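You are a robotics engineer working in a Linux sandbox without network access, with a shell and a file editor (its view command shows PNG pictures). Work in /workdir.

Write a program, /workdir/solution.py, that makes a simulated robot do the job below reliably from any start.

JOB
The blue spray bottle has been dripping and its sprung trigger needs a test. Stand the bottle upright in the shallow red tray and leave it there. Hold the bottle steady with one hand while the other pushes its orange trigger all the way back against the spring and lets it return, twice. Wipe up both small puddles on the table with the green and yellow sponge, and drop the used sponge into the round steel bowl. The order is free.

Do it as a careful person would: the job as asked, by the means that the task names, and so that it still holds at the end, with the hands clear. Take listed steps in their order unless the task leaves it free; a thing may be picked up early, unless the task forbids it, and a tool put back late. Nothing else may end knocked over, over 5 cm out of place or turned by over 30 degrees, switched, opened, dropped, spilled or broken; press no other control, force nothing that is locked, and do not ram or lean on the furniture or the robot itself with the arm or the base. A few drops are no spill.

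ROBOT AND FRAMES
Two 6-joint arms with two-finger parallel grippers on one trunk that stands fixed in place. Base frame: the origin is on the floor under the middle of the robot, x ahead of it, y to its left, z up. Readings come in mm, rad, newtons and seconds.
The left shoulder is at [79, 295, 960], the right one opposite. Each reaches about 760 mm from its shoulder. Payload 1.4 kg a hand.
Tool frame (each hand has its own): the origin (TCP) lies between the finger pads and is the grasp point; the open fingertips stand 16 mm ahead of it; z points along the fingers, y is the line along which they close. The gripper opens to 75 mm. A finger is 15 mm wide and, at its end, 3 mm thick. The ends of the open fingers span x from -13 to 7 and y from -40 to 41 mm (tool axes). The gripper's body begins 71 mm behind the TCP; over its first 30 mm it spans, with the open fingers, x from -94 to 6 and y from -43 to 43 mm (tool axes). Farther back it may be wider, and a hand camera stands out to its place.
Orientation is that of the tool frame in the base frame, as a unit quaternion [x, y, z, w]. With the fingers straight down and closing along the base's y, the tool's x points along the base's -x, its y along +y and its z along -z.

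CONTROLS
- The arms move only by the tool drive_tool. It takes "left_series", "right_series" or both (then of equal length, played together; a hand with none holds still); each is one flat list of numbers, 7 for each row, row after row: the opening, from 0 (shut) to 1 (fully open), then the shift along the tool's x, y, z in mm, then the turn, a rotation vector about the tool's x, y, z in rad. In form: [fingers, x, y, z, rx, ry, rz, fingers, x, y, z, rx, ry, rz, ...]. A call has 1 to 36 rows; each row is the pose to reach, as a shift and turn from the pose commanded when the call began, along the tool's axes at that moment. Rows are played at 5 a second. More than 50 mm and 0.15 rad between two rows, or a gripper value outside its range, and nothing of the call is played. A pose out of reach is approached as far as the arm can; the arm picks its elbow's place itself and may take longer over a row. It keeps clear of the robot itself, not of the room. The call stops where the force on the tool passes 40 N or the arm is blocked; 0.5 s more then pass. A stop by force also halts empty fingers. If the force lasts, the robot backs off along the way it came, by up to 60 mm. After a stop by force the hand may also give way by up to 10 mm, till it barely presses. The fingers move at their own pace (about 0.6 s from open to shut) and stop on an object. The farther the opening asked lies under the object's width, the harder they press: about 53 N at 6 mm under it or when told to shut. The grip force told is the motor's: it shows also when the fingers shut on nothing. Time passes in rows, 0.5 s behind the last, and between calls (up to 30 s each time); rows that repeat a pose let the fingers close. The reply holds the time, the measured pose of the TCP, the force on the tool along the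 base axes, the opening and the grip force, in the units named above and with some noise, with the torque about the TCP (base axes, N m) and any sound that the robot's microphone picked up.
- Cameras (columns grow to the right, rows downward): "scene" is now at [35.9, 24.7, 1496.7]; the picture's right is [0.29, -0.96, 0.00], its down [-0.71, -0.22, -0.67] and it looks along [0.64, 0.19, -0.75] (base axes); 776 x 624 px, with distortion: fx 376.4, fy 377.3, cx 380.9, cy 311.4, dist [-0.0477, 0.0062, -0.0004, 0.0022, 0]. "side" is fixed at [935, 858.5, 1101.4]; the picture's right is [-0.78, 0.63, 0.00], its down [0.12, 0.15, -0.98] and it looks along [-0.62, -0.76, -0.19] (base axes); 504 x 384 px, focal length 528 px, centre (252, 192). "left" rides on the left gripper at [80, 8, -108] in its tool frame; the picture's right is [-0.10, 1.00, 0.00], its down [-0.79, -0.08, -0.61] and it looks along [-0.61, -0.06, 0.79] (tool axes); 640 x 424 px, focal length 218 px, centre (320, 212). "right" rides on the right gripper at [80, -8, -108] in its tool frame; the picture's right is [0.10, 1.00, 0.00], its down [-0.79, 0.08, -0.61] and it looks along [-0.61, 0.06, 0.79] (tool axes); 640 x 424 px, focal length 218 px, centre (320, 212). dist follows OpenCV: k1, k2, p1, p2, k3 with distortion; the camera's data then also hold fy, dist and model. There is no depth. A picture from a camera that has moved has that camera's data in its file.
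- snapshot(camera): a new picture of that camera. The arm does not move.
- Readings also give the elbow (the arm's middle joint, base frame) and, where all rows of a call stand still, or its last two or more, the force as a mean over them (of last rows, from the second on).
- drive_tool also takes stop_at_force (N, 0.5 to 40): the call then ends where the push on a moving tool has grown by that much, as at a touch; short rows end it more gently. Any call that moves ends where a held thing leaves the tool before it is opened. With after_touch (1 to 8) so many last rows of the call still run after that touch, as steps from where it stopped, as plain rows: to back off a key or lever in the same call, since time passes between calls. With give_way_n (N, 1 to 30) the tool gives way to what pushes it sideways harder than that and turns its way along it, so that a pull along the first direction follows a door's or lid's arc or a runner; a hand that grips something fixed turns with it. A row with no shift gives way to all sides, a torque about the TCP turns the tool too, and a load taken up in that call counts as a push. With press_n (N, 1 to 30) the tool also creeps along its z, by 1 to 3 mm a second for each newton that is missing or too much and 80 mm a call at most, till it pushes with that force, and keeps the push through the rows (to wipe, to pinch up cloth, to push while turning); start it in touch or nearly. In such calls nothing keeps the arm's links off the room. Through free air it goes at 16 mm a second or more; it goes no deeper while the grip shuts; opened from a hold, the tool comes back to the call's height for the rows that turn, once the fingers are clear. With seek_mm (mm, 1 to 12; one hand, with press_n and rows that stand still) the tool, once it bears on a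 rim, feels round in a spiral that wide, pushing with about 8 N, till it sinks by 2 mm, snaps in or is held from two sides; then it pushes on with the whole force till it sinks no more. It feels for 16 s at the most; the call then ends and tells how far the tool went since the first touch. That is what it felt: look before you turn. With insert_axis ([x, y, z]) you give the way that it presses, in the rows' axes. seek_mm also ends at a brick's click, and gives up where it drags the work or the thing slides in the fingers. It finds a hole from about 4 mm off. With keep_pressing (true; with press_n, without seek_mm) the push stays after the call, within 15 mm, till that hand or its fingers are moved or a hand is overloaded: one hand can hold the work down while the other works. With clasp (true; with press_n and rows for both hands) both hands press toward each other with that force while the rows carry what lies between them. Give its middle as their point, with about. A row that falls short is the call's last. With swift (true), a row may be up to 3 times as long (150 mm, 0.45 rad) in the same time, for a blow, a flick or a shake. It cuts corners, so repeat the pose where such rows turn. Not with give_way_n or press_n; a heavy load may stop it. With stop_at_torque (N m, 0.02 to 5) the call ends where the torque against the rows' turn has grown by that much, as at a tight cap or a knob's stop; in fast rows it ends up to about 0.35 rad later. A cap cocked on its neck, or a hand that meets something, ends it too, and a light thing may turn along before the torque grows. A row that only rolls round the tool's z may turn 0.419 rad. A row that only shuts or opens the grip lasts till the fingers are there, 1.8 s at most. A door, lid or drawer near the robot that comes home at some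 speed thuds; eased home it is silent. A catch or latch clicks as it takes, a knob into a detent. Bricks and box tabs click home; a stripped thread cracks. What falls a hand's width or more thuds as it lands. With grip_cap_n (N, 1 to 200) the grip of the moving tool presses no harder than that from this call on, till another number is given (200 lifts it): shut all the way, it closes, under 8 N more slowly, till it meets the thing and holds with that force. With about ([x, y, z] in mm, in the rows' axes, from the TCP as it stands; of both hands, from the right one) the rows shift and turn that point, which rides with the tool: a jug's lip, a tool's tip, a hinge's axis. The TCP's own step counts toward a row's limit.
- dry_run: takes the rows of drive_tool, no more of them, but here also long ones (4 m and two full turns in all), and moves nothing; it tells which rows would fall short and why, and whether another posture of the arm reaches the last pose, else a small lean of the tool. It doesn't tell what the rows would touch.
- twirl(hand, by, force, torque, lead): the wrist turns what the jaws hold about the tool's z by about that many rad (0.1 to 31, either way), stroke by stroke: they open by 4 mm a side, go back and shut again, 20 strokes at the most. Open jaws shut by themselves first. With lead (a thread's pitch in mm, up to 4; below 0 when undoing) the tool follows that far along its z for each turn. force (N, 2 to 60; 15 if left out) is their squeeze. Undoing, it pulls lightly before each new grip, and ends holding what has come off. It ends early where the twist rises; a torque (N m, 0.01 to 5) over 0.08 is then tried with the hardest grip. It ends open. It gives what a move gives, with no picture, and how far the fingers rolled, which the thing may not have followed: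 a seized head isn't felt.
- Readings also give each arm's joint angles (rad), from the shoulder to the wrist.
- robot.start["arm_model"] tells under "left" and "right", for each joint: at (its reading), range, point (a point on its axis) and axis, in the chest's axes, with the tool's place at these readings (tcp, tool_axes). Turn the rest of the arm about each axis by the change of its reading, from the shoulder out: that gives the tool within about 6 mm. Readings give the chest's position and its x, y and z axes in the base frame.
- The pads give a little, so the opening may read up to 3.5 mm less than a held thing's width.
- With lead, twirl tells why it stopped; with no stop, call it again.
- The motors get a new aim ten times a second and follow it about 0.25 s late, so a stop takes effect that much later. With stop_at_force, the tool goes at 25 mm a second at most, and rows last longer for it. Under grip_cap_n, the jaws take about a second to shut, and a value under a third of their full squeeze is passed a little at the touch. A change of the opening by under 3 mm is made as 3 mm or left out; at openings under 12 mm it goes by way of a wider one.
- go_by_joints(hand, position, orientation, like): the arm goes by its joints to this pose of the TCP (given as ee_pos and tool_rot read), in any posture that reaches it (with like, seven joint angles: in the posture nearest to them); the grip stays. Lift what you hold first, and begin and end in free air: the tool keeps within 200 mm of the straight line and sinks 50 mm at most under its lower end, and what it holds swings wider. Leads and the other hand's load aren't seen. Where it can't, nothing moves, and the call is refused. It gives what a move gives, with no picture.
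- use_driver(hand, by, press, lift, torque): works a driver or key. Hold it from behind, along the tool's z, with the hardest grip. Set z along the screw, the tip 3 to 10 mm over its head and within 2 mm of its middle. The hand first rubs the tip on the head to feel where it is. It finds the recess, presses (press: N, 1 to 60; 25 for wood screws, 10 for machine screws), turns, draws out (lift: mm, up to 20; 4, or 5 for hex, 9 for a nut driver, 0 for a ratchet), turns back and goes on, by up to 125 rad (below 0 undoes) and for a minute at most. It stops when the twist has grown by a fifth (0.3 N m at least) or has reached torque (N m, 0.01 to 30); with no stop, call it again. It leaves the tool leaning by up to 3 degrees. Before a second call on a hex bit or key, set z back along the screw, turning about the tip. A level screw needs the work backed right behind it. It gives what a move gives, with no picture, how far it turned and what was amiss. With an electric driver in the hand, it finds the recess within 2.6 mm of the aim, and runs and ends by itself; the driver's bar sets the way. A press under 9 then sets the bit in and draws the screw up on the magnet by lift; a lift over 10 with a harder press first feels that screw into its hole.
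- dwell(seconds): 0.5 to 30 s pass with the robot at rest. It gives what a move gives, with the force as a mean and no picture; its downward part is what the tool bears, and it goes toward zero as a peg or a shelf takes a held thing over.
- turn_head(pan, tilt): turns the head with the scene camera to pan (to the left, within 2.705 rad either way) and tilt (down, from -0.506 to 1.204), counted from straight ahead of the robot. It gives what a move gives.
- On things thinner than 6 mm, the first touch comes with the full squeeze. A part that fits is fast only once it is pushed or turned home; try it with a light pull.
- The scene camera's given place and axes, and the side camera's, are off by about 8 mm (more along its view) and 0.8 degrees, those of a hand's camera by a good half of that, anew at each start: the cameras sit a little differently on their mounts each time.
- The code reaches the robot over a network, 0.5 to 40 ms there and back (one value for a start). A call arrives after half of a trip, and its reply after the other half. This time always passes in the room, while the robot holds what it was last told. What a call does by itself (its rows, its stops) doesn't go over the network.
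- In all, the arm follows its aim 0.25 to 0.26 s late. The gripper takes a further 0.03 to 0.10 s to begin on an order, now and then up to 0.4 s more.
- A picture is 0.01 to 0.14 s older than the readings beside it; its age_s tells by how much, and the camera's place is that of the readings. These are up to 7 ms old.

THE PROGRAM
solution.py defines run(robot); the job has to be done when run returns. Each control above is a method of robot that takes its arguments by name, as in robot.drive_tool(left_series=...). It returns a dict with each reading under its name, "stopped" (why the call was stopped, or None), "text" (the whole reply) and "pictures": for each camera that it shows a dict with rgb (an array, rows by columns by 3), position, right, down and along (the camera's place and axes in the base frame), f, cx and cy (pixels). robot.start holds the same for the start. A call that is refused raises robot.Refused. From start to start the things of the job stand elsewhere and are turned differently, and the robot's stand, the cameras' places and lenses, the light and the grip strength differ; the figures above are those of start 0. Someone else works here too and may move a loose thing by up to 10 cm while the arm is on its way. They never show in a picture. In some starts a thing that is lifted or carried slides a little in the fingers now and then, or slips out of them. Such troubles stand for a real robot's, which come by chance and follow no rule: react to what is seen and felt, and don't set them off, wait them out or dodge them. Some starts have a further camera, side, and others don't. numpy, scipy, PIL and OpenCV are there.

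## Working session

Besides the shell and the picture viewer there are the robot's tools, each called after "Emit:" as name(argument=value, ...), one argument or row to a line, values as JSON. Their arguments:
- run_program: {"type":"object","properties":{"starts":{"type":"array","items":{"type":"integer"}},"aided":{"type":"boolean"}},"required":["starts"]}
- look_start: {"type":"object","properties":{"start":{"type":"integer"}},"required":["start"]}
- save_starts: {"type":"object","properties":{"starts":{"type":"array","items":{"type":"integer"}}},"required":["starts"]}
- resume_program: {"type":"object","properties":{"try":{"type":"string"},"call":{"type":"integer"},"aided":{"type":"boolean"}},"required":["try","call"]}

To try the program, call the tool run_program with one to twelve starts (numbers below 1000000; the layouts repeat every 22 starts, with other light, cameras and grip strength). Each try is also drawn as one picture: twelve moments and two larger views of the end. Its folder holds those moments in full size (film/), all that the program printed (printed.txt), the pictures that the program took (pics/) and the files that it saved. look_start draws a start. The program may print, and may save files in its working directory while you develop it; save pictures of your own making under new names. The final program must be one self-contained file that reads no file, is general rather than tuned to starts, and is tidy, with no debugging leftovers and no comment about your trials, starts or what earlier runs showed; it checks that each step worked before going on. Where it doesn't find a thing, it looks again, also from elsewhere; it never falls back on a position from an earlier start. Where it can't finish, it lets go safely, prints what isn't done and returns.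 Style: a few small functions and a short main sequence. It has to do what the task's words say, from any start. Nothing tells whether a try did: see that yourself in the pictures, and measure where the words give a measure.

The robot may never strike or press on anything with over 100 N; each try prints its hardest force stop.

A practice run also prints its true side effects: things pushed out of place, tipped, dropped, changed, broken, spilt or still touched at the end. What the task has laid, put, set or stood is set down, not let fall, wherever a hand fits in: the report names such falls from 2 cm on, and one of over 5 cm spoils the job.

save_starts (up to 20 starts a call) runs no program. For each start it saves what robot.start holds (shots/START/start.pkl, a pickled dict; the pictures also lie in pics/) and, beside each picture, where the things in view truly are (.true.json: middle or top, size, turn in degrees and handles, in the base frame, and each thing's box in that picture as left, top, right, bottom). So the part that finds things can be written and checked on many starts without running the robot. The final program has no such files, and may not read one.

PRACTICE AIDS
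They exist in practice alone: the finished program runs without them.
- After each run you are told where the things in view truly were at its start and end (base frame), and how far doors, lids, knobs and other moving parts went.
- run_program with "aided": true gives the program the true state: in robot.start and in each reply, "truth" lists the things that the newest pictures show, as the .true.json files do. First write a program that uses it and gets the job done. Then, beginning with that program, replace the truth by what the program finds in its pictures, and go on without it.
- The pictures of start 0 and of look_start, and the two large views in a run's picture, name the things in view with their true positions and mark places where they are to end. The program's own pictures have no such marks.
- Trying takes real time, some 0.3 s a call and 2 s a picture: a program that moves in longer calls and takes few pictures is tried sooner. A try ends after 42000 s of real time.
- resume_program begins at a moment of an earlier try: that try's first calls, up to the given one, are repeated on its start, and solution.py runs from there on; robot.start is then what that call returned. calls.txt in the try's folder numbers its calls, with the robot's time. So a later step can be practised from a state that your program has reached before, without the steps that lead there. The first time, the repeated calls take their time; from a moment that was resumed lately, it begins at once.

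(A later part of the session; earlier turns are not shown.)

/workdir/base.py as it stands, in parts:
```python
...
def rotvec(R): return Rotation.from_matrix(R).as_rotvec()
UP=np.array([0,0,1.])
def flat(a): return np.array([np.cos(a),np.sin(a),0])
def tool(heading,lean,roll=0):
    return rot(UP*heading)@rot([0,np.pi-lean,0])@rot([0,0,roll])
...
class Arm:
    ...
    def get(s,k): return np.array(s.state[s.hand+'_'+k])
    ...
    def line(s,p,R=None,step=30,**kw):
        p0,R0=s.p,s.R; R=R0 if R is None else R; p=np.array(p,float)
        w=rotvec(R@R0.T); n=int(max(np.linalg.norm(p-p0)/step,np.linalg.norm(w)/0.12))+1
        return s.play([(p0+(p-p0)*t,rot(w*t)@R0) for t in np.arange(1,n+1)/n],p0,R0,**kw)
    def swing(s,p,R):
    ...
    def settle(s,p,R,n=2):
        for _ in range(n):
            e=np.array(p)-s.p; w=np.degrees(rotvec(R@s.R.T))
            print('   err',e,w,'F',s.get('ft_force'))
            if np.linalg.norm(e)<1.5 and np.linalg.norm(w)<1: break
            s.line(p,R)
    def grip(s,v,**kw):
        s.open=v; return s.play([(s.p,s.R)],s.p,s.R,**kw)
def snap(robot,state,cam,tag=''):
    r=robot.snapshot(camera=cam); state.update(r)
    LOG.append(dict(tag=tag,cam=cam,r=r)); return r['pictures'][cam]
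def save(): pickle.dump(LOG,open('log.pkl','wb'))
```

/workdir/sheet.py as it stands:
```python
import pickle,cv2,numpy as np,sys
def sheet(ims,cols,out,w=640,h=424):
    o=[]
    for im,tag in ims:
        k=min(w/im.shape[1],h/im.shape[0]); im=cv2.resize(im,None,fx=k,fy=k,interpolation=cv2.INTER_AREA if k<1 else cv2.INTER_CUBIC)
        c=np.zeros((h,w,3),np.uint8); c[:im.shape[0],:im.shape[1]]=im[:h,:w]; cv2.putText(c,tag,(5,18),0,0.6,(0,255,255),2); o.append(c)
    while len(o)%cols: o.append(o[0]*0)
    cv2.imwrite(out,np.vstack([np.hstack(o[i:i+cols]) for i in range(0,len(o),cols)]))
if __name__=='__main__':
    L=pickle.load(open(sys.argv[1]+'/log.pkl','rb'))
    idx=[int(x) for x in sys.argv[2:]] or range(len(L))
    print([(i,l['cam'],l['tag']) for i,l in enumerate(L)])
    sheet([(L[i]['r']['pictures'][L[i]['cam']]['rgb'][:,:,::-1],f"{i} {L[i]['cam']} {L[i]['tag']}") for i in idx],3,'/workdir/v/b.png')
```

View /workdir/v/b.png

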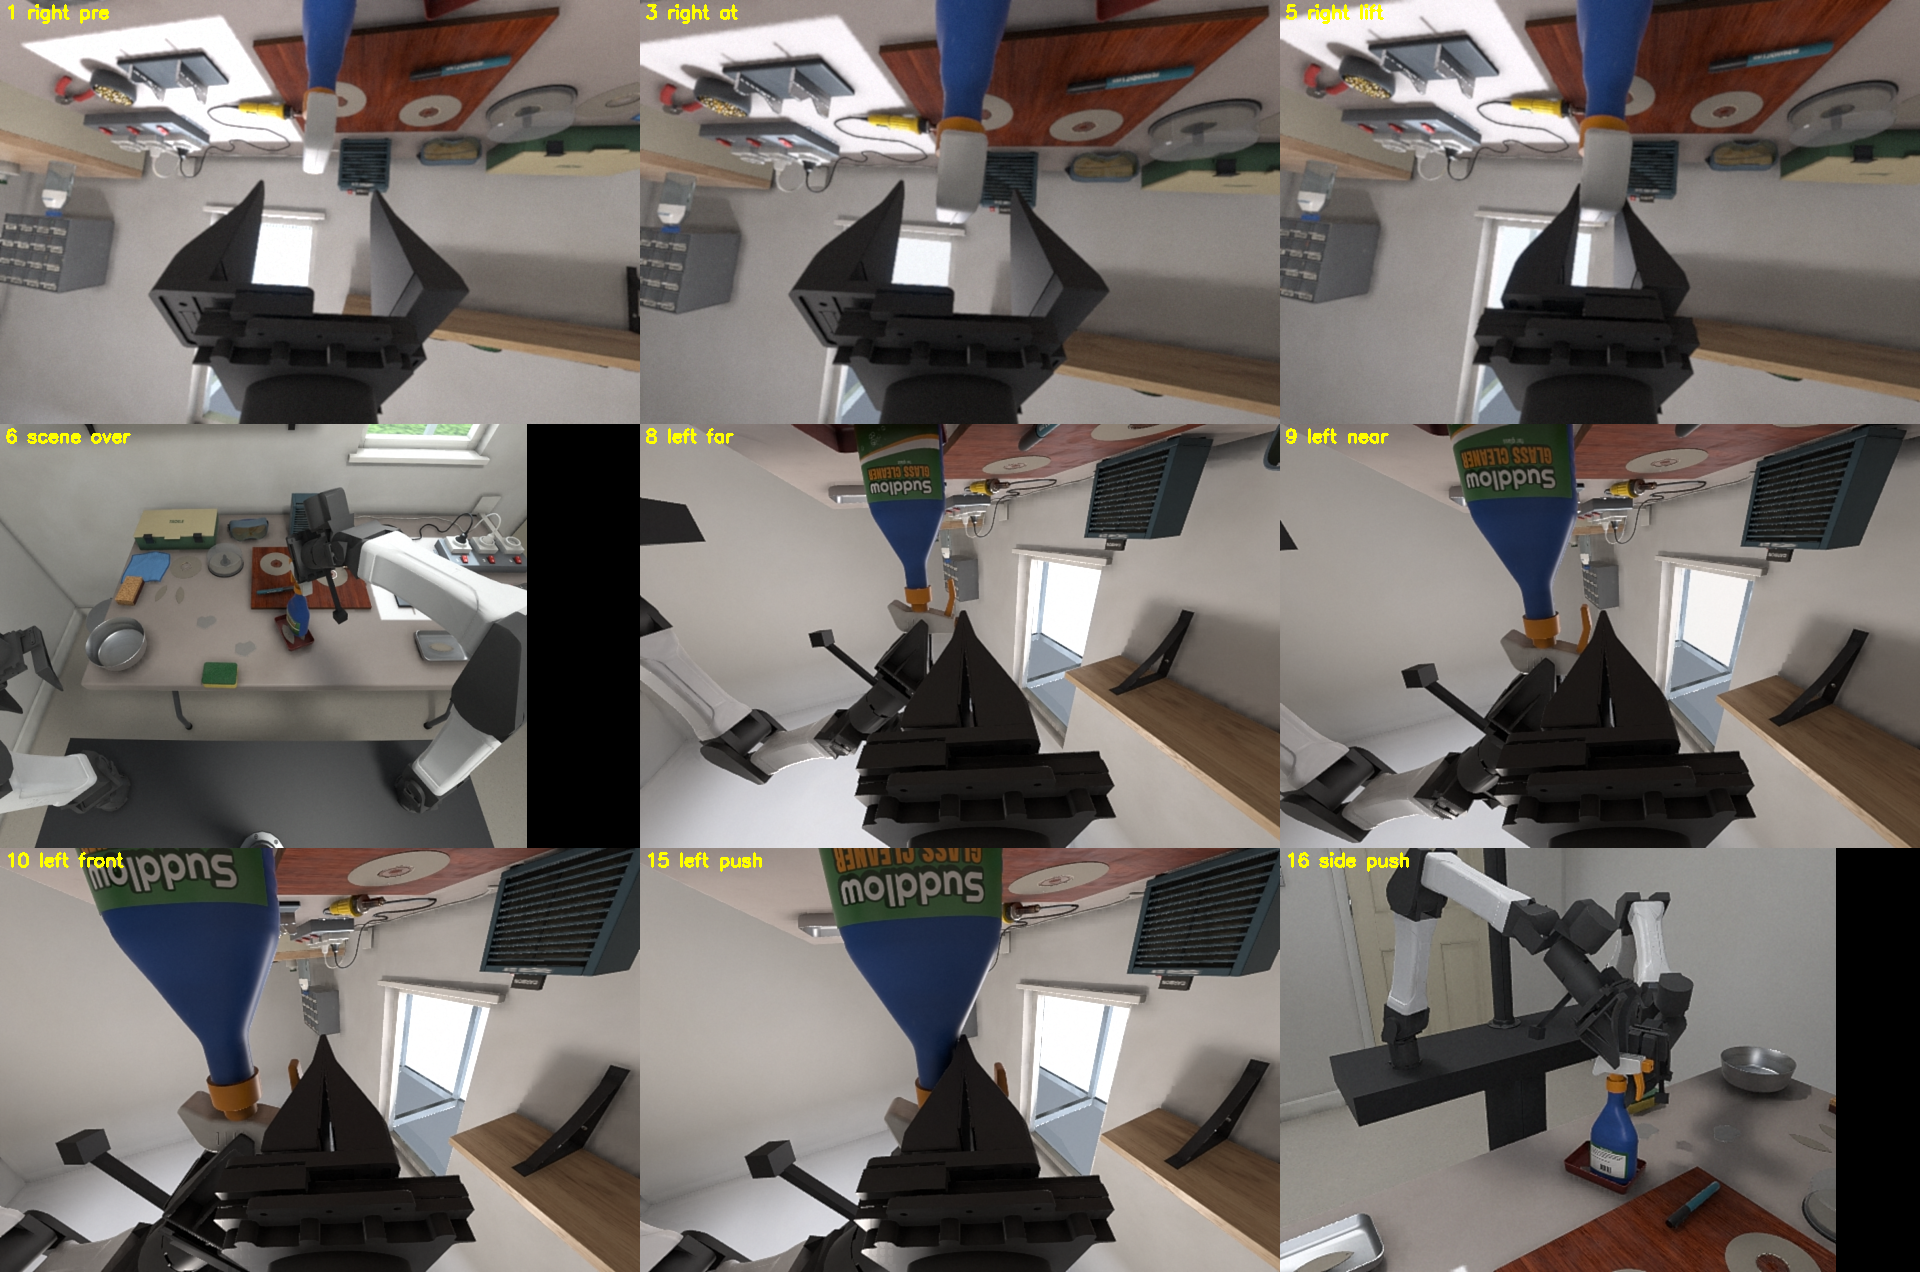

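```bash
cd /workdir; cat >> base.py <<'E'
def nudge(goals,gain=1.0,**kw):
    d={a:(a.R.T@(np.array(p)-a.p)*gain,rotvec(a.R.T@R)*gain) for a,(p,R) in goals.items()}
    n=int(max(max(np.linalg.norm(s)/25,np.linalg.norm(w)/0.1) for s,w in d.values()))+1
    ser={a.hand+'_series':[float(x) for k in range(1,n+1) for x in np.r_[a.open,s*k/n,w*k/n]] for a,(s,w) in d.items()}
    a=next(iter(goals)); r=a.robot.drive_tool(**ser,**kw); a.state.update(r)
    if r['stopped']: print('STOP',r['stopped'])
    return r
def tr(st,n):
    return next((t for t in st.get('truth',[]) if n in t['name']),None)
def show(st,tag):
    b=tr(st,'spray bottle'); g=tr(st,'trigger')
    print(tag,'| b',b and (b['centre'],b['yaw'],b['tilt'],b['foot_top_z'][0]),'tg',g and g['now'],'L',st['left_ee_pos'],st['left_ft_force'],'R',st['right_ee_pos'],st['right_ft_force'],st['right_gripper_width'])
E
cat > e2.py <<'E'
def run(robot):
    st=dict(robot.start); L=Arm(robot,'left',st); A=Arm(robot,'right',st)
    L.swing([200,420,1015],tool(0.6,0))
    A.swing([200,-420,1015],tool(-0.6,0))
    robot.turn_head(pan=0,tilt=1.0)
    snap(robot,st,'scene','park')
    b=tr(st,'spray bottle'); t=tr(st,'red scrap')
    yaw=np.radians(b['yaw']+180); ty=np.radians((t['yaw']+90)%180-90)
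    ax=np.r_[b['centre'][:2],760]-9.5*flat(yaw)
    be=np.radians(65)
    R=tool(yaw,be); g=ax+205*UP
    A.swing(g-R[:,2]*80,R); A.settle(g-R[:,2]*80,R); snap(robot,st,'right','pre')
    A.line(g,R,step=10); A.settle(g,R); show(st,'at')
    A.grip(0); show(st,'shut'); snap(robot,st,'right','shut')
    A.line(g+40*UP,R,step=10); A.settle(g+40*UP,R,3); show(st,'lift')
    R=tool(ty,be); ax=np.r_[t['centre'][:2],765]; g=ax+205*UP
    A.line(g+35*UP,R,step=20); A.settle(g+35*UP,R); show(st,'over')
    A.line(g,R,step=10)
    for k in range(7):
        nudge({A:(g-8*UP,R)}); show(st,'down')
    g=A.p
    snap(robot,st,'scene','down'); show(st,'down')
    u=flat(ty); v=np.cross(UP,u)
    h=np.array(tr(st,'trigger')['handles'][0])
    RL=tool(ty-np.pi/2,np.radians(85)); p=h+u*25-3*UP-v*3
    L.open=0
    L.swing(p+v*150,RL); L.settle(p+v*150,RL); snap(robot,st,'left','far')
    L.line(p+v*60,RL); L.settle(p+v*60,RL); snap(robot,st,'left','near')
    L.line(p,RL,step=10); L.settle(p,RL); snap(robot,st,'left','front');show(st,'front')
    for k in range(40):
        nudge({L:(p+u*((L.p-p)@u-7),RL),A:(g,R)}); show(st,'push %d'%k)
        if k%5==4: snap(robot,st,'left','push')
        if st['left_ft_force']@u>28: break
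    snap(robot,st,'left','push');snap(robot,st,'side','push');snap(robot,st,'scene','push');snap(robot,st,'right','push')
    for k in range(25):
        nudge({L:(p+u*min(0,(L.p-p)@u+12),RL),A:(g,R)}); show(st,'back %d'%k)
        if (L.p-p)@u>-4: break
    L.line(p+v*100,RL)
    A.grip(1); show(st,'open')
    A.line(A.p-R[:,2]*80,step=10); show(st,'away')
    save()
E
cat base.py e2.py > solution.py
```

```text
(no output)
```

Emit:
run_program(
  starts=[2],
  aided=true,
)

```text
start 2: the program ran to its end; ended at 76 s after 99 calls; force stops 0; side effects: sponge was laid on the spill, not wiped over it; picture: runs/005_start2/film.png
truly, at the start (base frame, mm): spray bottle middle [516.0, -228.0, 872.0], turned 164.0 degrees; red scrap tray middle [507.0, -100.0, 771.0], turned -159.0 degrees; glass cleaner bottle trigger middle [546.0, -236.0, 940.0], turned to -0.0 degrees (shut 0.0, open 20.0); sponge middle [356.0, 116.0, 776.0]; rinse bowl middle [442.0, 424.0, 791.0], turned -62.0 degrees; steel dish middle [450.0, -550.0, 771.0], turned -90.0 degrees; pierced flasher leaf middle [451.0, -550.0, 765.0], turned -88.0 degrees; spoilt leaf middle [501.0, -84.0, 765.0], turned -151.0 degrees
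truly, at the end (base frame, mm): spray bottle middle [520.0, -93.0, 877.0], turned -159.0 degrees; red scrap tray middle [506.0, -100.0, 771.0], turned -159.0 degrees; glass cleaner bottle trigger middle [548.0, -82.0, 945.0], turned to -0.0 degrees (shut 0.0, open 20.0); sponge middle [356.0, 116.0, 776.0]; rinse bowl middle [442.0, 424.0, 791.0], turned -62.0 degrees; marker pen middle [666.0, -44.0, 779.0], turned -169.0 degrees; spoilt leaf middle [500.0, -84.0, 764.0], turned -151.0 degrees; spoilt leaf middle [513.0, -117.0, 764.0], turned 34.0 degrees; marker cap middle [675.0, -96.0, 780.0], turned -169.0 degrees; green disc middle [805.0, -55.0, 773.0], turned -78.0 degrees; spindle cover middle [815.0, 135.0, 788.0], turned -90.0 degrees; teak board middle [750.0, -165.0, 766.0], turned -90.0 degrees; spare disc middle [815.0, 135.0, 771.0], turned -16.0 degrees; spare disc middle [815.0, 135.0, 770.0], turned -53.0 degrees; rough flasher leaf middle [665.0, 284.0, 761.0], turned -70.0 degrees; spare disc middle [815.0, 135.0, 769.0], turned -90.0 degrees
truly, parts that move: glass cleaner bottle trigger turns from 0 (shut) to 20 (open) degrees: -0 at the start, -0 to 20 on the way, -0 at the end
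 ([517.0, -90.0, 878.0], -158.0, 2, 764.0) tg 13.0 L [542.7, -82.9, 937.3] [13.4, 2.8, -3.5] R [509.1, -96.4, 970.4] [-10.3, -3.0, 10.0] 23.8
push 32 | b ([517.0, -89.0, 878.0], -158.0, 2, 764.0) tg 13.2 L [541.8, -82.1, 937.9] [16.7, 2.4, -4.8] R [509.1, -96.1, 970.4] [-10.7, -0.8, 9.3] 23.8
push 33 | b ([517.0, -89.0, 878.0], -158.0, 2, 764.0) tg 13.3 L [541.2, -82.1, 938.2] [21.0, 1.4, -7.1] R [508.9, -95.7, 970.4] [-13.7, -1.9, 8.8] 23.8
push 34 | b ([517.0, -89.0, 878.0], -158.0, 2, 764.0) tg 14.5 L [540.2, -82.3, 937.8] [15.9, 2.6, -4.2] R [508.9, -95.7, 970.4] [-15.1, -3.6, 8.1] 23.8
push 35 | b ([517.0, -89.0, 878.0], -158.0, 2, 764.0) tg 15.6 L [539.8, -82.8, 938.6] [22.3, -0.9, -6.2] R [508.8, -95.6, 970.4] [-13.3, -1.4, 7.8] 23.8
push 36 | b ([517.0, -89.0, 878.0], -158.0, 2, 764.0) tg 18.2 L [538.3, -83.1, 938.3] [24.6, -0.2, -5.1] R [508.7, -95.4, 970.2] [-17.9, -4.7, 5.9] 23.8
push 37 | b ([516.0, -88.0, 878.0], -158.0, 2, 764.0) tg 18.4 L [536.6, -83.3, 938.4] [19.2, 2.1, -4.5] R [508.2, -95.5, 970.1] [-19.8, -2.4, 6.4] 23.8
push 38 | b ([515.0, -88.0, 878.0], -158.0, 2, 764.0) tg 20.0 L [535.6, -83.9, 938.6] [24.1, 1.4, -6.2] R [508.0, -95.6, 970.3] [-14.8, -0.5, 8.4] 23.8
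push 39 | b ([515.0, -88.0, 878.0], -158.0, 2, 764.0) tg 20.0 L [535.3, -84.1, 939.0] [26.8, 1.1, -8.0] R [508.0, -95.5, 970.2] [-16.7, -1.2, 8.0] 23.8
STOP stopped in row 1 (left hand): the arm was blocked; the commanded pose is now the measured one
back 0 | b ([514.0, -89.0, 878.0], -159.0, 1, 764.0) tg 1.4 L [550.8, -79.6, 936.2] [1.0, 2.7, -1.8] R [507.0, -97.4, 970.3] [-5.6, -2.5, 3.8] 23.8
back 1 | b ([515.0, -89.0, 878.0], -159.0, 1, 764.0) tg -0.0 L [553.1, -82.0, 940.5] [-6.2, 3.5, 0.7] R [507.1, -96.2, 970.5] [-6.2, -2.3, 0.0] 23.8
back 2 | b ([519.0, -90.0, 878.0], -159.0, 2, 765.0) tg -0.0 L [558.0, -79.3, 941.8] [-5.3, 1.3, 1.3] R [509.7, -95.5, 970.2] [-6.8, -3.7, 0.3] 23.8
back 3 | b ([519.0, -90.0, 878.0], -159.0, 2, 765.0) tg -0.0 L [566.6, -76.1, 940.3] [-6.1, 3.1, 2.0] R [509.9, -96.4, 970.3] [-2.7, -0.7, 0.2] 23.8
back 4 | b ([519.0, -90.0, 878.0], -159.0, 2, 765.0) tg -0.0 L [579.1, -69.1, 939.3] [-1.1, -0.8, -0.6] R [509.9, -96.5, 970.3] [-4.1, -2.0, -0.8] 23.8
open | b ([520.0, -93.0, 877.0], -159.0, 0, 765.0) tg -0.0 L [547.6, 23.3, 928.3] [3.2, -1.7, -1.9] R [513.1, -103.5, 969.6] [0.0, 1.5, 0.4] 74.9
away | b ([520.0, -93.0, 877.0], -159.0, 0, 765.0) tg -0.0 L [547.5, 23.3, 928.3] [4.7, -2.3, -1.4] R [449.8, -129.2, 1004.0] [2.9, 1.4, -0.6] 74.9
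```

```bash
cd /workdir; grep -v err runs/005_start2/printed.txt | sed 's/, / /g; s/\.0//g' | head -45;  python3 sheet.py runs/005_start2 1 2 6 8 15 16
```

```text
at | b ([516 -228 872] 164 0 760) tg -0 L [199.4 421.2 1015.7] [1.8 0.6 1.6] R [508 -225 964.7] [-6.9 -1.3 -0.2] 75
shut | b ([516 -226 873] 164 0 760) tg -0 L [199.4 421.2 1015.7] [1.5 0.9 0.9] R [508.7 -224.9 964.9] [-3.2 -0.9 0.4] 23.8
lift | b ([514 -228 912] 164 1 800) tg -0 L [199.3 421.1 1015.6] [1.8 0.6 1] R [506.4 -225.7 1006.2] [-3.5 -1 -7.4] 23.8
over | b ([517 -97 911] -159 3 797) tg -0 L [199.3 421.1 1015.6] [1.9 0.6 0.8] R [507.1 -98.9 1005.2] [-2.6 -2.4 -5.3] 23.8
down | b ([525 -90 879] -159 2 764) tg -0 L [199.2 421.1 1015.6] [1.9 0.9 1.5] R [512.6 -96.2 971.9] [1.1 0.5 -1.5] 23.8
down | b ([525 -90 879] -159 3 764) tg -0 L [199.2 421.1 1015.6] [1.7 0.8 0.6] R [512.6 -96.5 971.6] [2.8 1.3 0] 23.8
down | b ([525 -90 879] -159 3 764) tg -0 L [199.2 421.1 1015.6] [1.6 0.9 0.9] R [512.5 -97.1 971.1] [2.8 1.5 -1.9] 23.8
down | b ([525 -90 879] -159 3 764) tg -0 L [199.2 421.1 1015.6] [1.7 0.1 0.1] R [512.3 -97.6 970.9] [-0.5 0.5 -1.7] 23.8
down | b ([525 -90 879] -159 3 764) tg -0 L [199.2 421.1 1015.5] [1.9 1 1.5] R [511.9 -97.5 970.7] [5.2 2.7 -1.4] 23.8
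down | b ([523 -91 879] -159 2 764) tg -0 L [199.1 421.1 1015.6] [2.1 0.7 0.8] R [510.3 -98.8 970.4] [7.4 4.4 -0.4] 23.8
down | b ([523 -91 879] -159 2 764) tg -0 L [199.1 421.1 1015.6] [2.3 1.5 0.8] R [509.6 -97.7 969.9] [3.9 1.2 1.7] 23.8
down | b ([523 -91 879] -159 2 764) tg -0 L [199.1 421.1 1015.6] [2.3 1.5 0.8] R [509.6 -97.7 969.9] [3.9 1.2 1.7] 23.8
front | b ([522 -91 879] -159 2 764) tg -0 L [579.5 -69.5 938.1] [-4.1 2.5 0.9] R [509.4 -98.1 969.9] [3.6 1.9 1.7] 23.8
push 0 | b ([519 -93 878] -160 2 765) tg -0 L [574.7 -73.2 933.5] [3.9 -1.6 -1.1] R [509.2 -100.2 969.7] [-3 -0.6 -0.9] 23.8
push 1 | b ([519 -93 878] -160 2 765) tg -0 L [566.9 -73.9 929.1] [8.1 -3.8 -3.1] R [508.5 -98.5 969.8] [-1.2 -0.2 0.4] 23.8
push 2 | b ([519 -93 878] -160 2 765) tg -0 L [560.8 -78 943.3] [5.6 -2.8 -1.3] R [508.5 -98.2 969.9] [0.1 -0.2 0.1] 23.8
push 3 | b ([519 -93 878] -160 2 765) tg -0 L [553.8 -78.6 935.4] [5.3 -2.3 -1.6] R [508.8 -98 970.1] [-3 -1.5 -1] 23.8
push 4 | b ([519 -93 878] -159 2 764) tg -0 L [552.5 -77.7 935.6] [0.1 0.9 -1.3] R [509.1 -98.4 970.2] [-3.1 -1.9 -0.3] 23.8
push 5 | b ([519 -93 878] -159 2 764) tg -0 L [552.3 -78.2 936.6] [7.6 -2 -4.3] R [509.1 -98.3 970.2] [-0.9 -0.3 3.5] 23.8
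push 6 | b ([519 -93 878] -159 2 764) tg -0 L [551.8 -78.3 937.1] [10.4 -3.5 -5.1] R [508.7 -97.2 969.9] [-8.3 -3.9 2.4] 23.8
push 7 | b ([519 -93 878] -159 2 764) tg -0 L [551.6 -78.4 937.1] [9.8 -1.5 -4.3] R [509.1 -97.9 970] [-5.2 -1.5 2.3] 23.8
push 8 | b ([519 -92 878] -159 2 765) tg -0 L [551 -78.8 937.2] [10.7 -2.1 -4.6] R [508.8 -97.8 970] [-1.7 -0.2 5.4] 23.8
push 9 | b ([519 -92 878] -159 2 765) tg 0.6 L [550.1 -78.6 937.6] [11.1 -2.9 -4.3] R [508.9 -97.8 970] [-5.7 -1.2 4.9] 23.8
push 10 | b ([518 -92 878] -159 2 765) tg 0.6 L [549.8 -78.8 937.7] [10.2 -1.1 -6.2] R [508.8 -97.7 970] [-6.3 -1.7 4.2] 23.8
push 11 | b ([518 -92 878] -159 2 765) tg 2.5 L [548.5 -79.3 937.4] [15.9 -3.1 -7.1] R [508.8 -97.5 970] [-7.6 -2.5 5] 23.8
push 12 | b ([518 -90 878] -159 2 765) tg 5.8 L [545.9 -78.8 937.1] [15.5 -2 -5.5] R [508.3 -96.4 969.9] [-7.9 -2.6 5.8] 23.8
push 13 | b ([517 -90 878] -158 2 765) tg 8.5 L [544 -79.5 936.6] [16.2 -1.2 -5.3] R [508.2 -96.2 969.9] [-7.9 -3.4 5.8] 23.8
push 14 | b ([517 -89 878] -159 2 765) tg 11.6 L [542.1 -80.4 936.7] [16.6 -0.1 -7.4] R [508 -96 969.9] [-10 -3.7 6.1] 23.8
push 15 | b ([517 -89 878] -159 2 765) tg 14.1 L [540.6 -81.2 936.8] [18.8 1.3 -7] R [508.1 -96.1 969.8] [-9.8 -2 7.9] 23.8
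push 16 | b ([517 -89 878] -159 2 765) tg 15.1 L [540.3 -81.5 936.7] [14.3 2.4 -4.9] R [508.4 -96.6 969.9] [-10.1 -0.7 6.5] 23.8
push 17 | b ([517 -89 878] -159 2 765) tg 16.9 L [539 -82.4 937] [17.8 1.7 -8.2] R [508.4 -96.6 969.8] [-10.8 -1.5 7.9] 23.8
push 18 | b ([517 -89 878] -159 2 765) tg 18.2 L [538.1 -83.3 937.2] [19.7 0.8 -8.5] R [508.5 -96.9 969.9] [-8.7 -2 9.4] 23.8
push 19 | b ([516 -89 878] -158 2 764) tg 20 L [536.1 -82.7 938] [26.2 -0.6 -10.3] R [507.9 -96.3 969.9] [-11.6 -2 8.6] 23.8
push 20 | b ([516 -88 878] -158 2 764) tg 20 L [535.6 -83 938.1] [22.5 0.7 -11.7] R [507.8 -96.1 969.8] [-14.1 -2.9 9.5] 23.8
push 21 | b ([516 -88 878] -159 2 764) tg 20 L [535 -83.3 937.6] [20.8 3.7 -8.2] R [507.6 -95.5 969.8] [-13.9 -4 10.9] 23.8
STOP stopped in row 1 (left hand): the arm was blocked; the commanded pose is now the measured one
push 22 | b ([514 -88 878] -159 1 764) tg 0.9 L [548.9 -75.7 937.4] [2.7 1.5 -0.6] R [505.4 -95.1 970.3] [-5 -0.8 2.1] 23.8
push 23 | b ([514 -88 878] -158 2 764) tg -0 L [547.8 -75.2 936.9] [-5.3 4.8 -0.3] R [505.7 -94.9 970.5] [-5.5 -0.8 1.4] 23.8
push 24 | b ([514 -88 878] -158 2 764) tg -0 L [547.5 -76.4 937.5] [-2 6.2 -1] R [506.1 -95 970.4] [-8 -1 1.6] 23.8
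push 25 | b ([515 -89 878] -159 1 764) tg -0 L [548.3 -78.2 937.9] [4.3 3.3 -1.5] R [507 -96.6 970.1] [-8.7 -2.9 3.5] 23.8
push 26 | b ([515 -89 878] -159 1 764) tg -0 L [548.3 -79.6 938] [3.3 6.6 -0.6] R [507.3 -97.4 970.4] [-11 -2.3 3.7] 23.8
push 27 | b ([517 -89 878] -159 1 764) tg 2 L [548.5 -79.9 938.2] [8.2 3.2 -2.5] R [508.7 -96.7 970.3] [-11.3 -3 6.9] 23.8
push 28 | b ([517 -90 878] -159 2 764) tg 3.5 L [547.5 -80.7 937.8] [3.9 7.4 0.1] R [508.9 -97 970.5] [-8.4 -1.7 5.4] 23.8
push 29 | b ([517 -90 878] -159 2 764) tg 5.8 L [546.7 -81.6 937.8] [12.1 2.3 -2.4] R [509.2 -97 970.4] [-11.5 -4.9 7.2] 23.8
push 30 | b ([517 -90 878] -159 2 764) tg 9.2 L [544.7 -82.2 938.2] [14.4 0.5 -4.4] R [509.1 -96.7 970.4] [-10.2 -2.1 7.5] 23.8
[(0, 'scene', 'park'), (1, 'right', 'pre'), (2, 'right', 'shut'), (3, 'scene', 'down'), (4, 'left', 'far'), (5, 'left', 'near'), (6, 'left', 'front'), (7, 'left', 'push'), (8, 'left', 'push'), (9, 'left', 'push'), (10, 'left', 'push'), (11, 'left', 'push'), (12, 'left', 'push'), (13, 'left', 'push'), (14, 'left', 'push'), (15, 'left', 'push'), (16, 'side', 'push'), (17, 'scene', 'push'), (18, 'right', 'push')]
```

View /workdir/v/b.png

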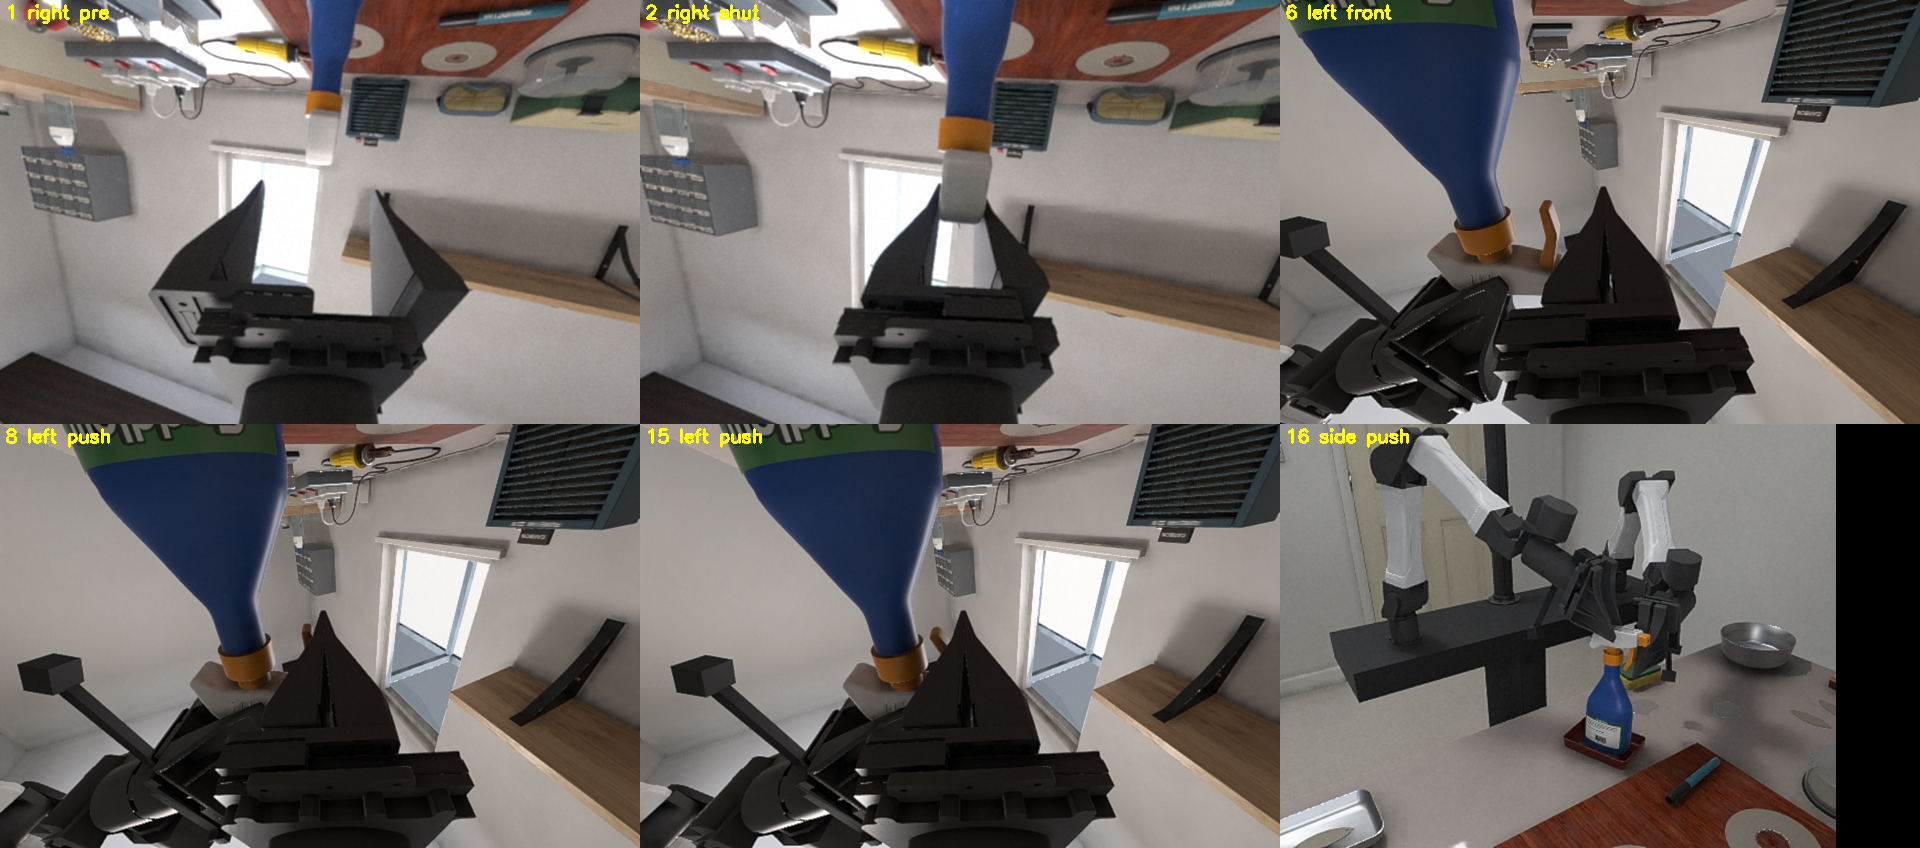

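```bash
cd /workdir; python3 - <<'E'
s=open('e2.py').read()
s=s.replace("        if k%5==4: snap(robot,st,'left','push')\n        if st['left_ft_force']@u>28: break\n","        if st['stopped'] or tr(st,'trigger')['now']>19.9: break\n")
s=s.replace("snap(robot,st,'side','push');snap(robot,st,'scene','push');snap(robot,st,'right','push')","pass").replace("-7),RL)","-9),RL)")
s=s.replace("st['left_ft_force']@u","np.dot(st['left_ft_force'],u)")
s=s.replace("    save()","    save(); print('\\n'*3000)")
open('e2.py','w').write(s)
E
cat base.py e2.py > solution.py
```

```text
(no output)
```

Emit:
run_program(
  starts=[24,46,68,90,1,23],
  aided=true,
)

```text
start 24: the program ran to its end; ended at 62 s after 71 calls; force stops 0; side effects: sponge was laid on the spill, not wiped over it; picture: runs/006_start24/film.png
truly, at the start (base frame, mm): spray bottle middle [516.0, -228.0, 872.0], turned 164.0 degrees; red scrap tray middle [507.0, -100.0, 771.0], turned -159.0 degrees; glass cleaner bottle trigger middle [546.0, -236.0, 940.0], turned to -0.0 degrees (shut 0.0, open 20.0); sponge middle [356.0, 116.0, 776.0]; rinse bowl middle [442.0, 424.0, 791.0], turned -62.0 degrees; steel dish middle [450.0, -550.0, 771.0], turned -90.0 degrees; pierced flasher leaf middle [451.0, -550.0, 765.0], turned -88.0 degrees; spoilt leaf middle [501.0, -84.0, 765.0], turned -151.0 degrees; spoilt leaf middle [514.0, -117.0, 765.0], turned 34.0 degrees
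truly, at the end (base frame, mm): spray bottle middle [518.0, -98.0, 877.0], turned -159.0 degrees; red scrap tray middle [505.0, -100.0, 771.0], turned -159.0 degrees; glass cleaner bottle trigger middle [547.0, -87.0, 945.0], turned to -0.0 degrees (shut 0.0, open 20.0); sponge middle [356.0, 116.0, 776.0]; rinse bowl middle [442.0, 424.0, 791.0], turned -62.0 degrees; marker pen middle [666.0, -44.0, 779.0], turned -169.0 degrees; spoilt leaf middle [499.0, -84.0, 764.0], turned -151.0 degrees; spoilt leaf middle [513.0, -118.0, 764.0], turned 34.0 degrees; marker cap middle [675.0, -96.0, 780.0], turned -169.0 degrees; green disc middle [805.0, -55.0, 773.0], turned -78.0 degrees; spindle cover middle [815.0, 135.0, 788.0], turned -90.0 degrees; teak board middle [750.0, -165.0, 766.0], turned -90.0 degrees; spare disc middle [815.0, 135.0, 771.0], turned -16.0 degrees; rough flasher leaf middle [665.0, 284.0, 761.0], turned -70.0 degrees; spare disc middle [815.0, 135.0, 770.0], turned -53.0 degrees; spare disc middle [815.0, 135.0, 769.0], turned -90.0 degrees
truly, parts that move: glass cleaner bottle trigger turns from 0 (shut) to 20 (open) degrees: -0 at the start, -0 to 20 on the way, -0 at the end

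start 46: the program ran to its end; ended at 70 s after 85 calls; force stops 0; side effects: sponge was laid on the spill, not wiped over it; picture: runs/006_start46/film.png
truly, at the start (base frame, mm): spray bottle middle [516.0, -228.0, 872.0], turned 164.0 degrees; red scrap tray middle [507.0, -100.0, 771.0], turned -159.0 degrees; glass cleaner bottle trigger middle [546.0, -236.0, 940.0], turned to -0.0 degrees (shut 0.0, open 20.0); sponge middle [356.0, 116.0, 776.0]; rinse bowl middle [442.0, 424.0, 791.0], turned -62.0 degrees; steel dish middle [450.0, -550.0, 771.0], turned -90.0 degrees; pierced flasher leaf middle [451.0, -550.0, 765.0], turned -88.0 degrees; spoilt leaf middle [501.0, -84.0, 765.0], turned -151.0 degrees
truly, at the end (base frame, mm): spray bottle middle [514.0, -233.0, 873.0], turned 164.0 degrees; red scrap tray middle [507.0, -100.0, 771.0], turned -159.0 degrees; glass cleaner bottle trigger middle [543.0, -242.0, 940.0], turned to -0.0 degrees (shut 0.0, open 20.0); sponge middle [356.0, 116.0, 776.0]; rinse bowl middle [442.0, 424.0, 791.0], turned -62.0 degrees; spoilt leaf middle [514.0, -117.0, 765.0], turned 34.0 degrees; spoilt leaf middle [501.0, -84.0, 765.0], turned -151.0 degrees; marker cap middle [675.0, -96.0, 780.0], turned -169.0 degrees; marker pen middle [666.0, -44.0, 779.0], turned -169.0 degrees; teak board middle [750.0, -165.0, 766.0], turned -90.0 degrees; marked disc middle [750.0, -250.0, 773.0], turned -90.0 degrees; green disc middle [805.0, -55.0, 773.0], turned -78.0 degrees; soldering iron middle [762.0, -397.0, 782.0], turned -90.0 degrees; spindle cover middle [815.0, 135.0, 788.0], turned -90.0 degrees; steel dish middle [450.0, -550.0, 771.0], turned -90.0 degrees; spare disc middle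 [815.0, 135.0, 771.0], turned -16.0 degrees
truly, parts that move: glass cleaner bottle trigger turns from 0 (shut) to 20 (open) degrees: -0 at the start, -0 to -0 on the way, -0 at the end

start 68: the program ran to its end; ended at 59 s after 65 calls; force stops 0; side effects: sponge was laid on the spill, not wiped over it; picture: runs/006_start68/film.png
truly, at the start (base frame, mm): spray bottle middle [516.0, -228.0, 872.0], turned 164.0 degrees; red scrap tray middle [507.0, -100.0, 771.0], turned -159.0 degrees; glass cleaner bottle trigger middle [546.0, -236.0, 940.0], turned to -0.0 degrees (shut 0.0, open 20.0); sponge middle [356.0, 116.0, 776.0]; rinse bowl middle [442.0, 424.0, 791.0], turned -62.0 degrees; steel dish middle [450.0, -550.0, 771.0], turned -90.0 degrees; pierced flasher leaf middle [451.0, -550.0, 765.0], turned -88.0 degrees; spoilt leaf middle [501.0, -84.0, 765.0], turned -151.0 degrees; spoilt leaf middle [514.0, -117.0, 765.0], turned 34.0 degrees
truly, at the end (base frame, mm): spray bottle middle [527.0, -94.0, 877.0], turned -159.0 degrees; red scrap tray middle [505.0, -100.0, 771.0], turned -159.0 degrees; glass cleaner bottle trigger middle [555.0, -83.0, 945.0], turned to -0.0 degrees (shut 0.0, open 20.0); sponge middle [356.0, 116.0, 776.0]; rinse bowl middle [442.0, 424.0, 791.0], turned -62.0 degrees; marker pen middle [666.0, -44.0, 779.0], turned -169.0 degrees; spoilt leaf middle [499.0, -84.0, 764.0], turned -150.0 degrees; spoilt leaf middle [513.0, -117.0, 764.0], turned 34.0 degrees; marker cap middle [675.0, -96.0, 780.0], turned -169.0 degrees; green disc middle [805.0, -55.0, 773.0], turned -78.0 degrees; spindle cover middle [815.0, 135.0, 788.0], turned -90.0 degrees; teak board middle [750.0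, -165.0, 766.0], turned -90.0 degrees; spare disc middle [815.0, 135.0, 771.0], turned -16.0 degrees; spare disc middle [815.0, 135.0, 770.0], turned -53.0 degrees; spare disc middle [815.0, 135.0, 769.0], turned -90.0 degrees; rough flasher leaf middle [665.0, 284.0, 761.0], turned -70.0 degrees
truly, parts that move: glass cleaner bottle trigger turns from 0 (shut) to 20 (open) degrees: -0 at the start, -0 to 20 on the way, -0 at the end

start 90: the program ran to its end; ended at 65 s after 70 calls; force stops 0; side effects: sponge was laid on the spill, not wiped over it; picture: runs/006_start90/film.png
truly, at the start (base frame, mm): spray bottle middle [516.0, -228.0, 872.0], turned 164.0 degrees; red scrap tray middle [507.0, -100.0, 771.0], turned -159.0 degrees; glass cleaner bottle trigger middle [546.0, -236.0, 940.0], turned to -0.0 degrees (shut 0.0, open 20.0); sponge middle [356.0, 116.0, 776.0]; rinse bowl middle [442.0, 424.0, 791.0], turned -62.0 degrees; steel dish middle [450.0, -550.0, 771.0], turned -90.0 degrees; pierced flasher leaf middle [451.0, -550.0, 765.0], turned -88.0 degrees; spoilt leaf middle [501.0, -84.0, 765.0], turned -151.0 degrees; spoilt leaf middle [514.0, -117.0, 765.0], turned 34.0 degrees
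truly, at the end (base frame, mm): spray bottle middle [515.0, -100.0, 877.0], turned -159.0 degrees; red scrap tray middle [506.0, -100.0, 771.0], turned -159.0 degrees; glass cleaner bottle trigger middle [543.0, -89.0, 945.0], turned to -0.0 degrees (shut 0.0, open 20.0); sponge middle [356.0, 116.0, 776.0]; rinse bowl middle [442.0, 424.0, 791.0], turned -62.0 degrees; marker pen middle [666.0, -44.0, 779.0], turned -169.0 degrees; spoilt leaf middle [500.0, -84.0, 764.0], turned -150.0 degrees; spoilt leaf middle [513.0, -117.0, 764.0], turned 35.0 degrees; marker cap middle [675.0, -96.0, 780.0], turned -169.0 degrees; green disc middle [805.0, -55.0, 773.0], turned -78.0 degrees; spindle cover middle [815.0, 135.0, 788.0], turned -90.0 degrees; teak board middle [750.0, -165.0, 766.0], turned -90.0 degrees; spare disc middle [815.0, 135.0, 771.0], turned -16.0 degrees; spare disc middle [815.0, 135.0, 770.0], turned -53.0 degrees; rough flasher leaf middle [665.0, 284.0, 761.0], turned -70.0 degrees; disc spindle middle [815.0, 135.0, 782.0], turned -90.0 degrees
truly, parts that move: glass cleaner bottle trigger turns from 0 (shut) to 20 (open) degrees: -0 at the start, -0 to 20 on the way, -0 at the end

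start 1: the program ran to its end; ended at 91 s after 109 calls; force stops 0; side effects: spray is still touched; sponge was laid on the spill, not wiped over it; picture: runs/006_start1/film.png
truly, at the start (base frame, mm): spray bottle middle [453.0, -205.0, 872.0], turned -164.0 degrees; red scrap tray middle [473.0, -83.0, 771.0], turned 156.0 degrees; glass cleaner bottle trigger middle [483.0, -196.0, 940.0], turned to -0.0 degrees (shut 0.0, open 20.0); sponge middle [405.0, 180.0, 776.0]; rinse bowl middle [435.0, 344.0, 791.0], turned 175.0 degrees; steel dish middle [450.0, -550.0, 771.0], turned -90.0 degrees; pierced flasher leaf middle [451.0, -550.0, 765.0], turned -88.0 degrees; spoilt leaf middle [480.0, -67.0, 765.0], turned 164.0 degrees; spoilt leaf middle [466.0, -100.0, 765.0], turned -11.0 degrees
truly, at the end (base frame, mm): spray bottle middle [464.0, -129.0, 879.0], turned 161.0 degrees; red scrap tray middle [457.0, -114.0, 771.0], turned 155.0 degrees; glass cleaner bottle trigger middle [491.0, -147.0, 946.0], turned to -0.0 degrees (shut 0.0, open 20.0); sponge middle [405.0, 180.0, 776.0]; rinse bowl middle [435.0, 344.0, 791.0], turned 175.0 degrees; spoilt leaf middle [463.0, -96.0, 765.0], turned 162.0 degrees; spoilt leaf middle [451.0, -127.0, 764.0], turned -12.0 degrees; marker cap middle [675.0, -96.0, 780.0], turned -169.0 degrees; marker pen middle [666.0, -44.0, 779.0], turned -169.0 degrees; teak board middle [750.0, -165.0, 766.0], turned -90.0 degrees; marked disc middle [750.0, -250.0, 773.0], turned -90.0 degrees; green disc middle [805.0, -55.0, 773.0], turned -78.0 degrees
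truly, parts that move: glass cleaner bottle trigger turns from 0 (shut) to 20 (open) degrees: -0 at the start, -0 to -0 on the way, -0 at the end

start 23: the program ran to its end; ended at 94 s after 110 calls; force stops 0; side effects: sponge was laid on the spill, not wiped over it; picture: runs/006_start23/film.png
truly, at the start (base frame, mm): spray bottle middle [453.0, -205.0, 872.0], turned -164.0 degrees; red scrap tray middle [473.0, -83.0, 771.0], turned 156.0 degrees; glass cleaner bottle trigger middle [483.0, -196.0, 940.0], turned to -0.0 degrees (shut 0.0, open 20.0); sponge middle [405.0, 180.0, 776.0]; rinse bowl middle [435.0, 344.0, 791.0], turned 175.0 degrees; steel dish middle [450.0, -550.0, 771.0], turned -90.0 degrees; pierced flasher leaf middle [451.0, -550.0, 765.0], turned -88.0 degrees; spoilt leaf middle [480.0, -67.0, 765.0], turned 164.0 degrees; spoilt leaf middle [466.0, -100.0, 765.0], turned -11.0 degrees
truly, at the end (base frame, mm): spray bottle middle [478.0, -121.0, 877.0], turned 128.0 degrees; red scrap tray middle [458.0, -112.0, 771.0], turned 155.0 degrees; glass cleaner bottle trigger middle [496.0, -145.0, 945.0], turned to -0.0 degrees (shut 0.0, open 20.0); sponge middle [405.0, 180.0, 776.0]; rinse bowl middle [435.0, 344.0, 791.0], turned 175.0 degrees; spoilt leaf middle [478.0, -96.0, 764.0], turned 153.0 degrees; spoilt leaf middle [452.0, -125.0, 764.0], turned -11.0 degrees; marker cap middle [675.0, -96.0, 780.0], turned -169.0 degrees; marker pen middle [666.0, -44.0, 779.0], turned -169.0 degrees; teak board middle [750.0, -165.0, 766.0], turned -90.0 degrees; marked disc middle [750.0, -250.0, 773.0], turned -90.0 degrees; green disc middle [805.0, -55.0, 773.0], turned -78.0 degrees; soldering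 iron middle [762.0, -397.0, 782.0], turned -90.0 degrees; spindle cover middle [815.0, 135.0, 788.0], turned -90.0 degrees; spare disc middle [815.0, 135.0, 771.0], turned -16.0 degrees; spare disc middle [815.0, 135.0, 770.0], turned -53.0 degrees
truly, parts that move: glass cleaner bottle trigger turns from 0 (shut) to 20 (open) degrees: -0 at the start, -0 to -0 on the way, -0 at the end
```

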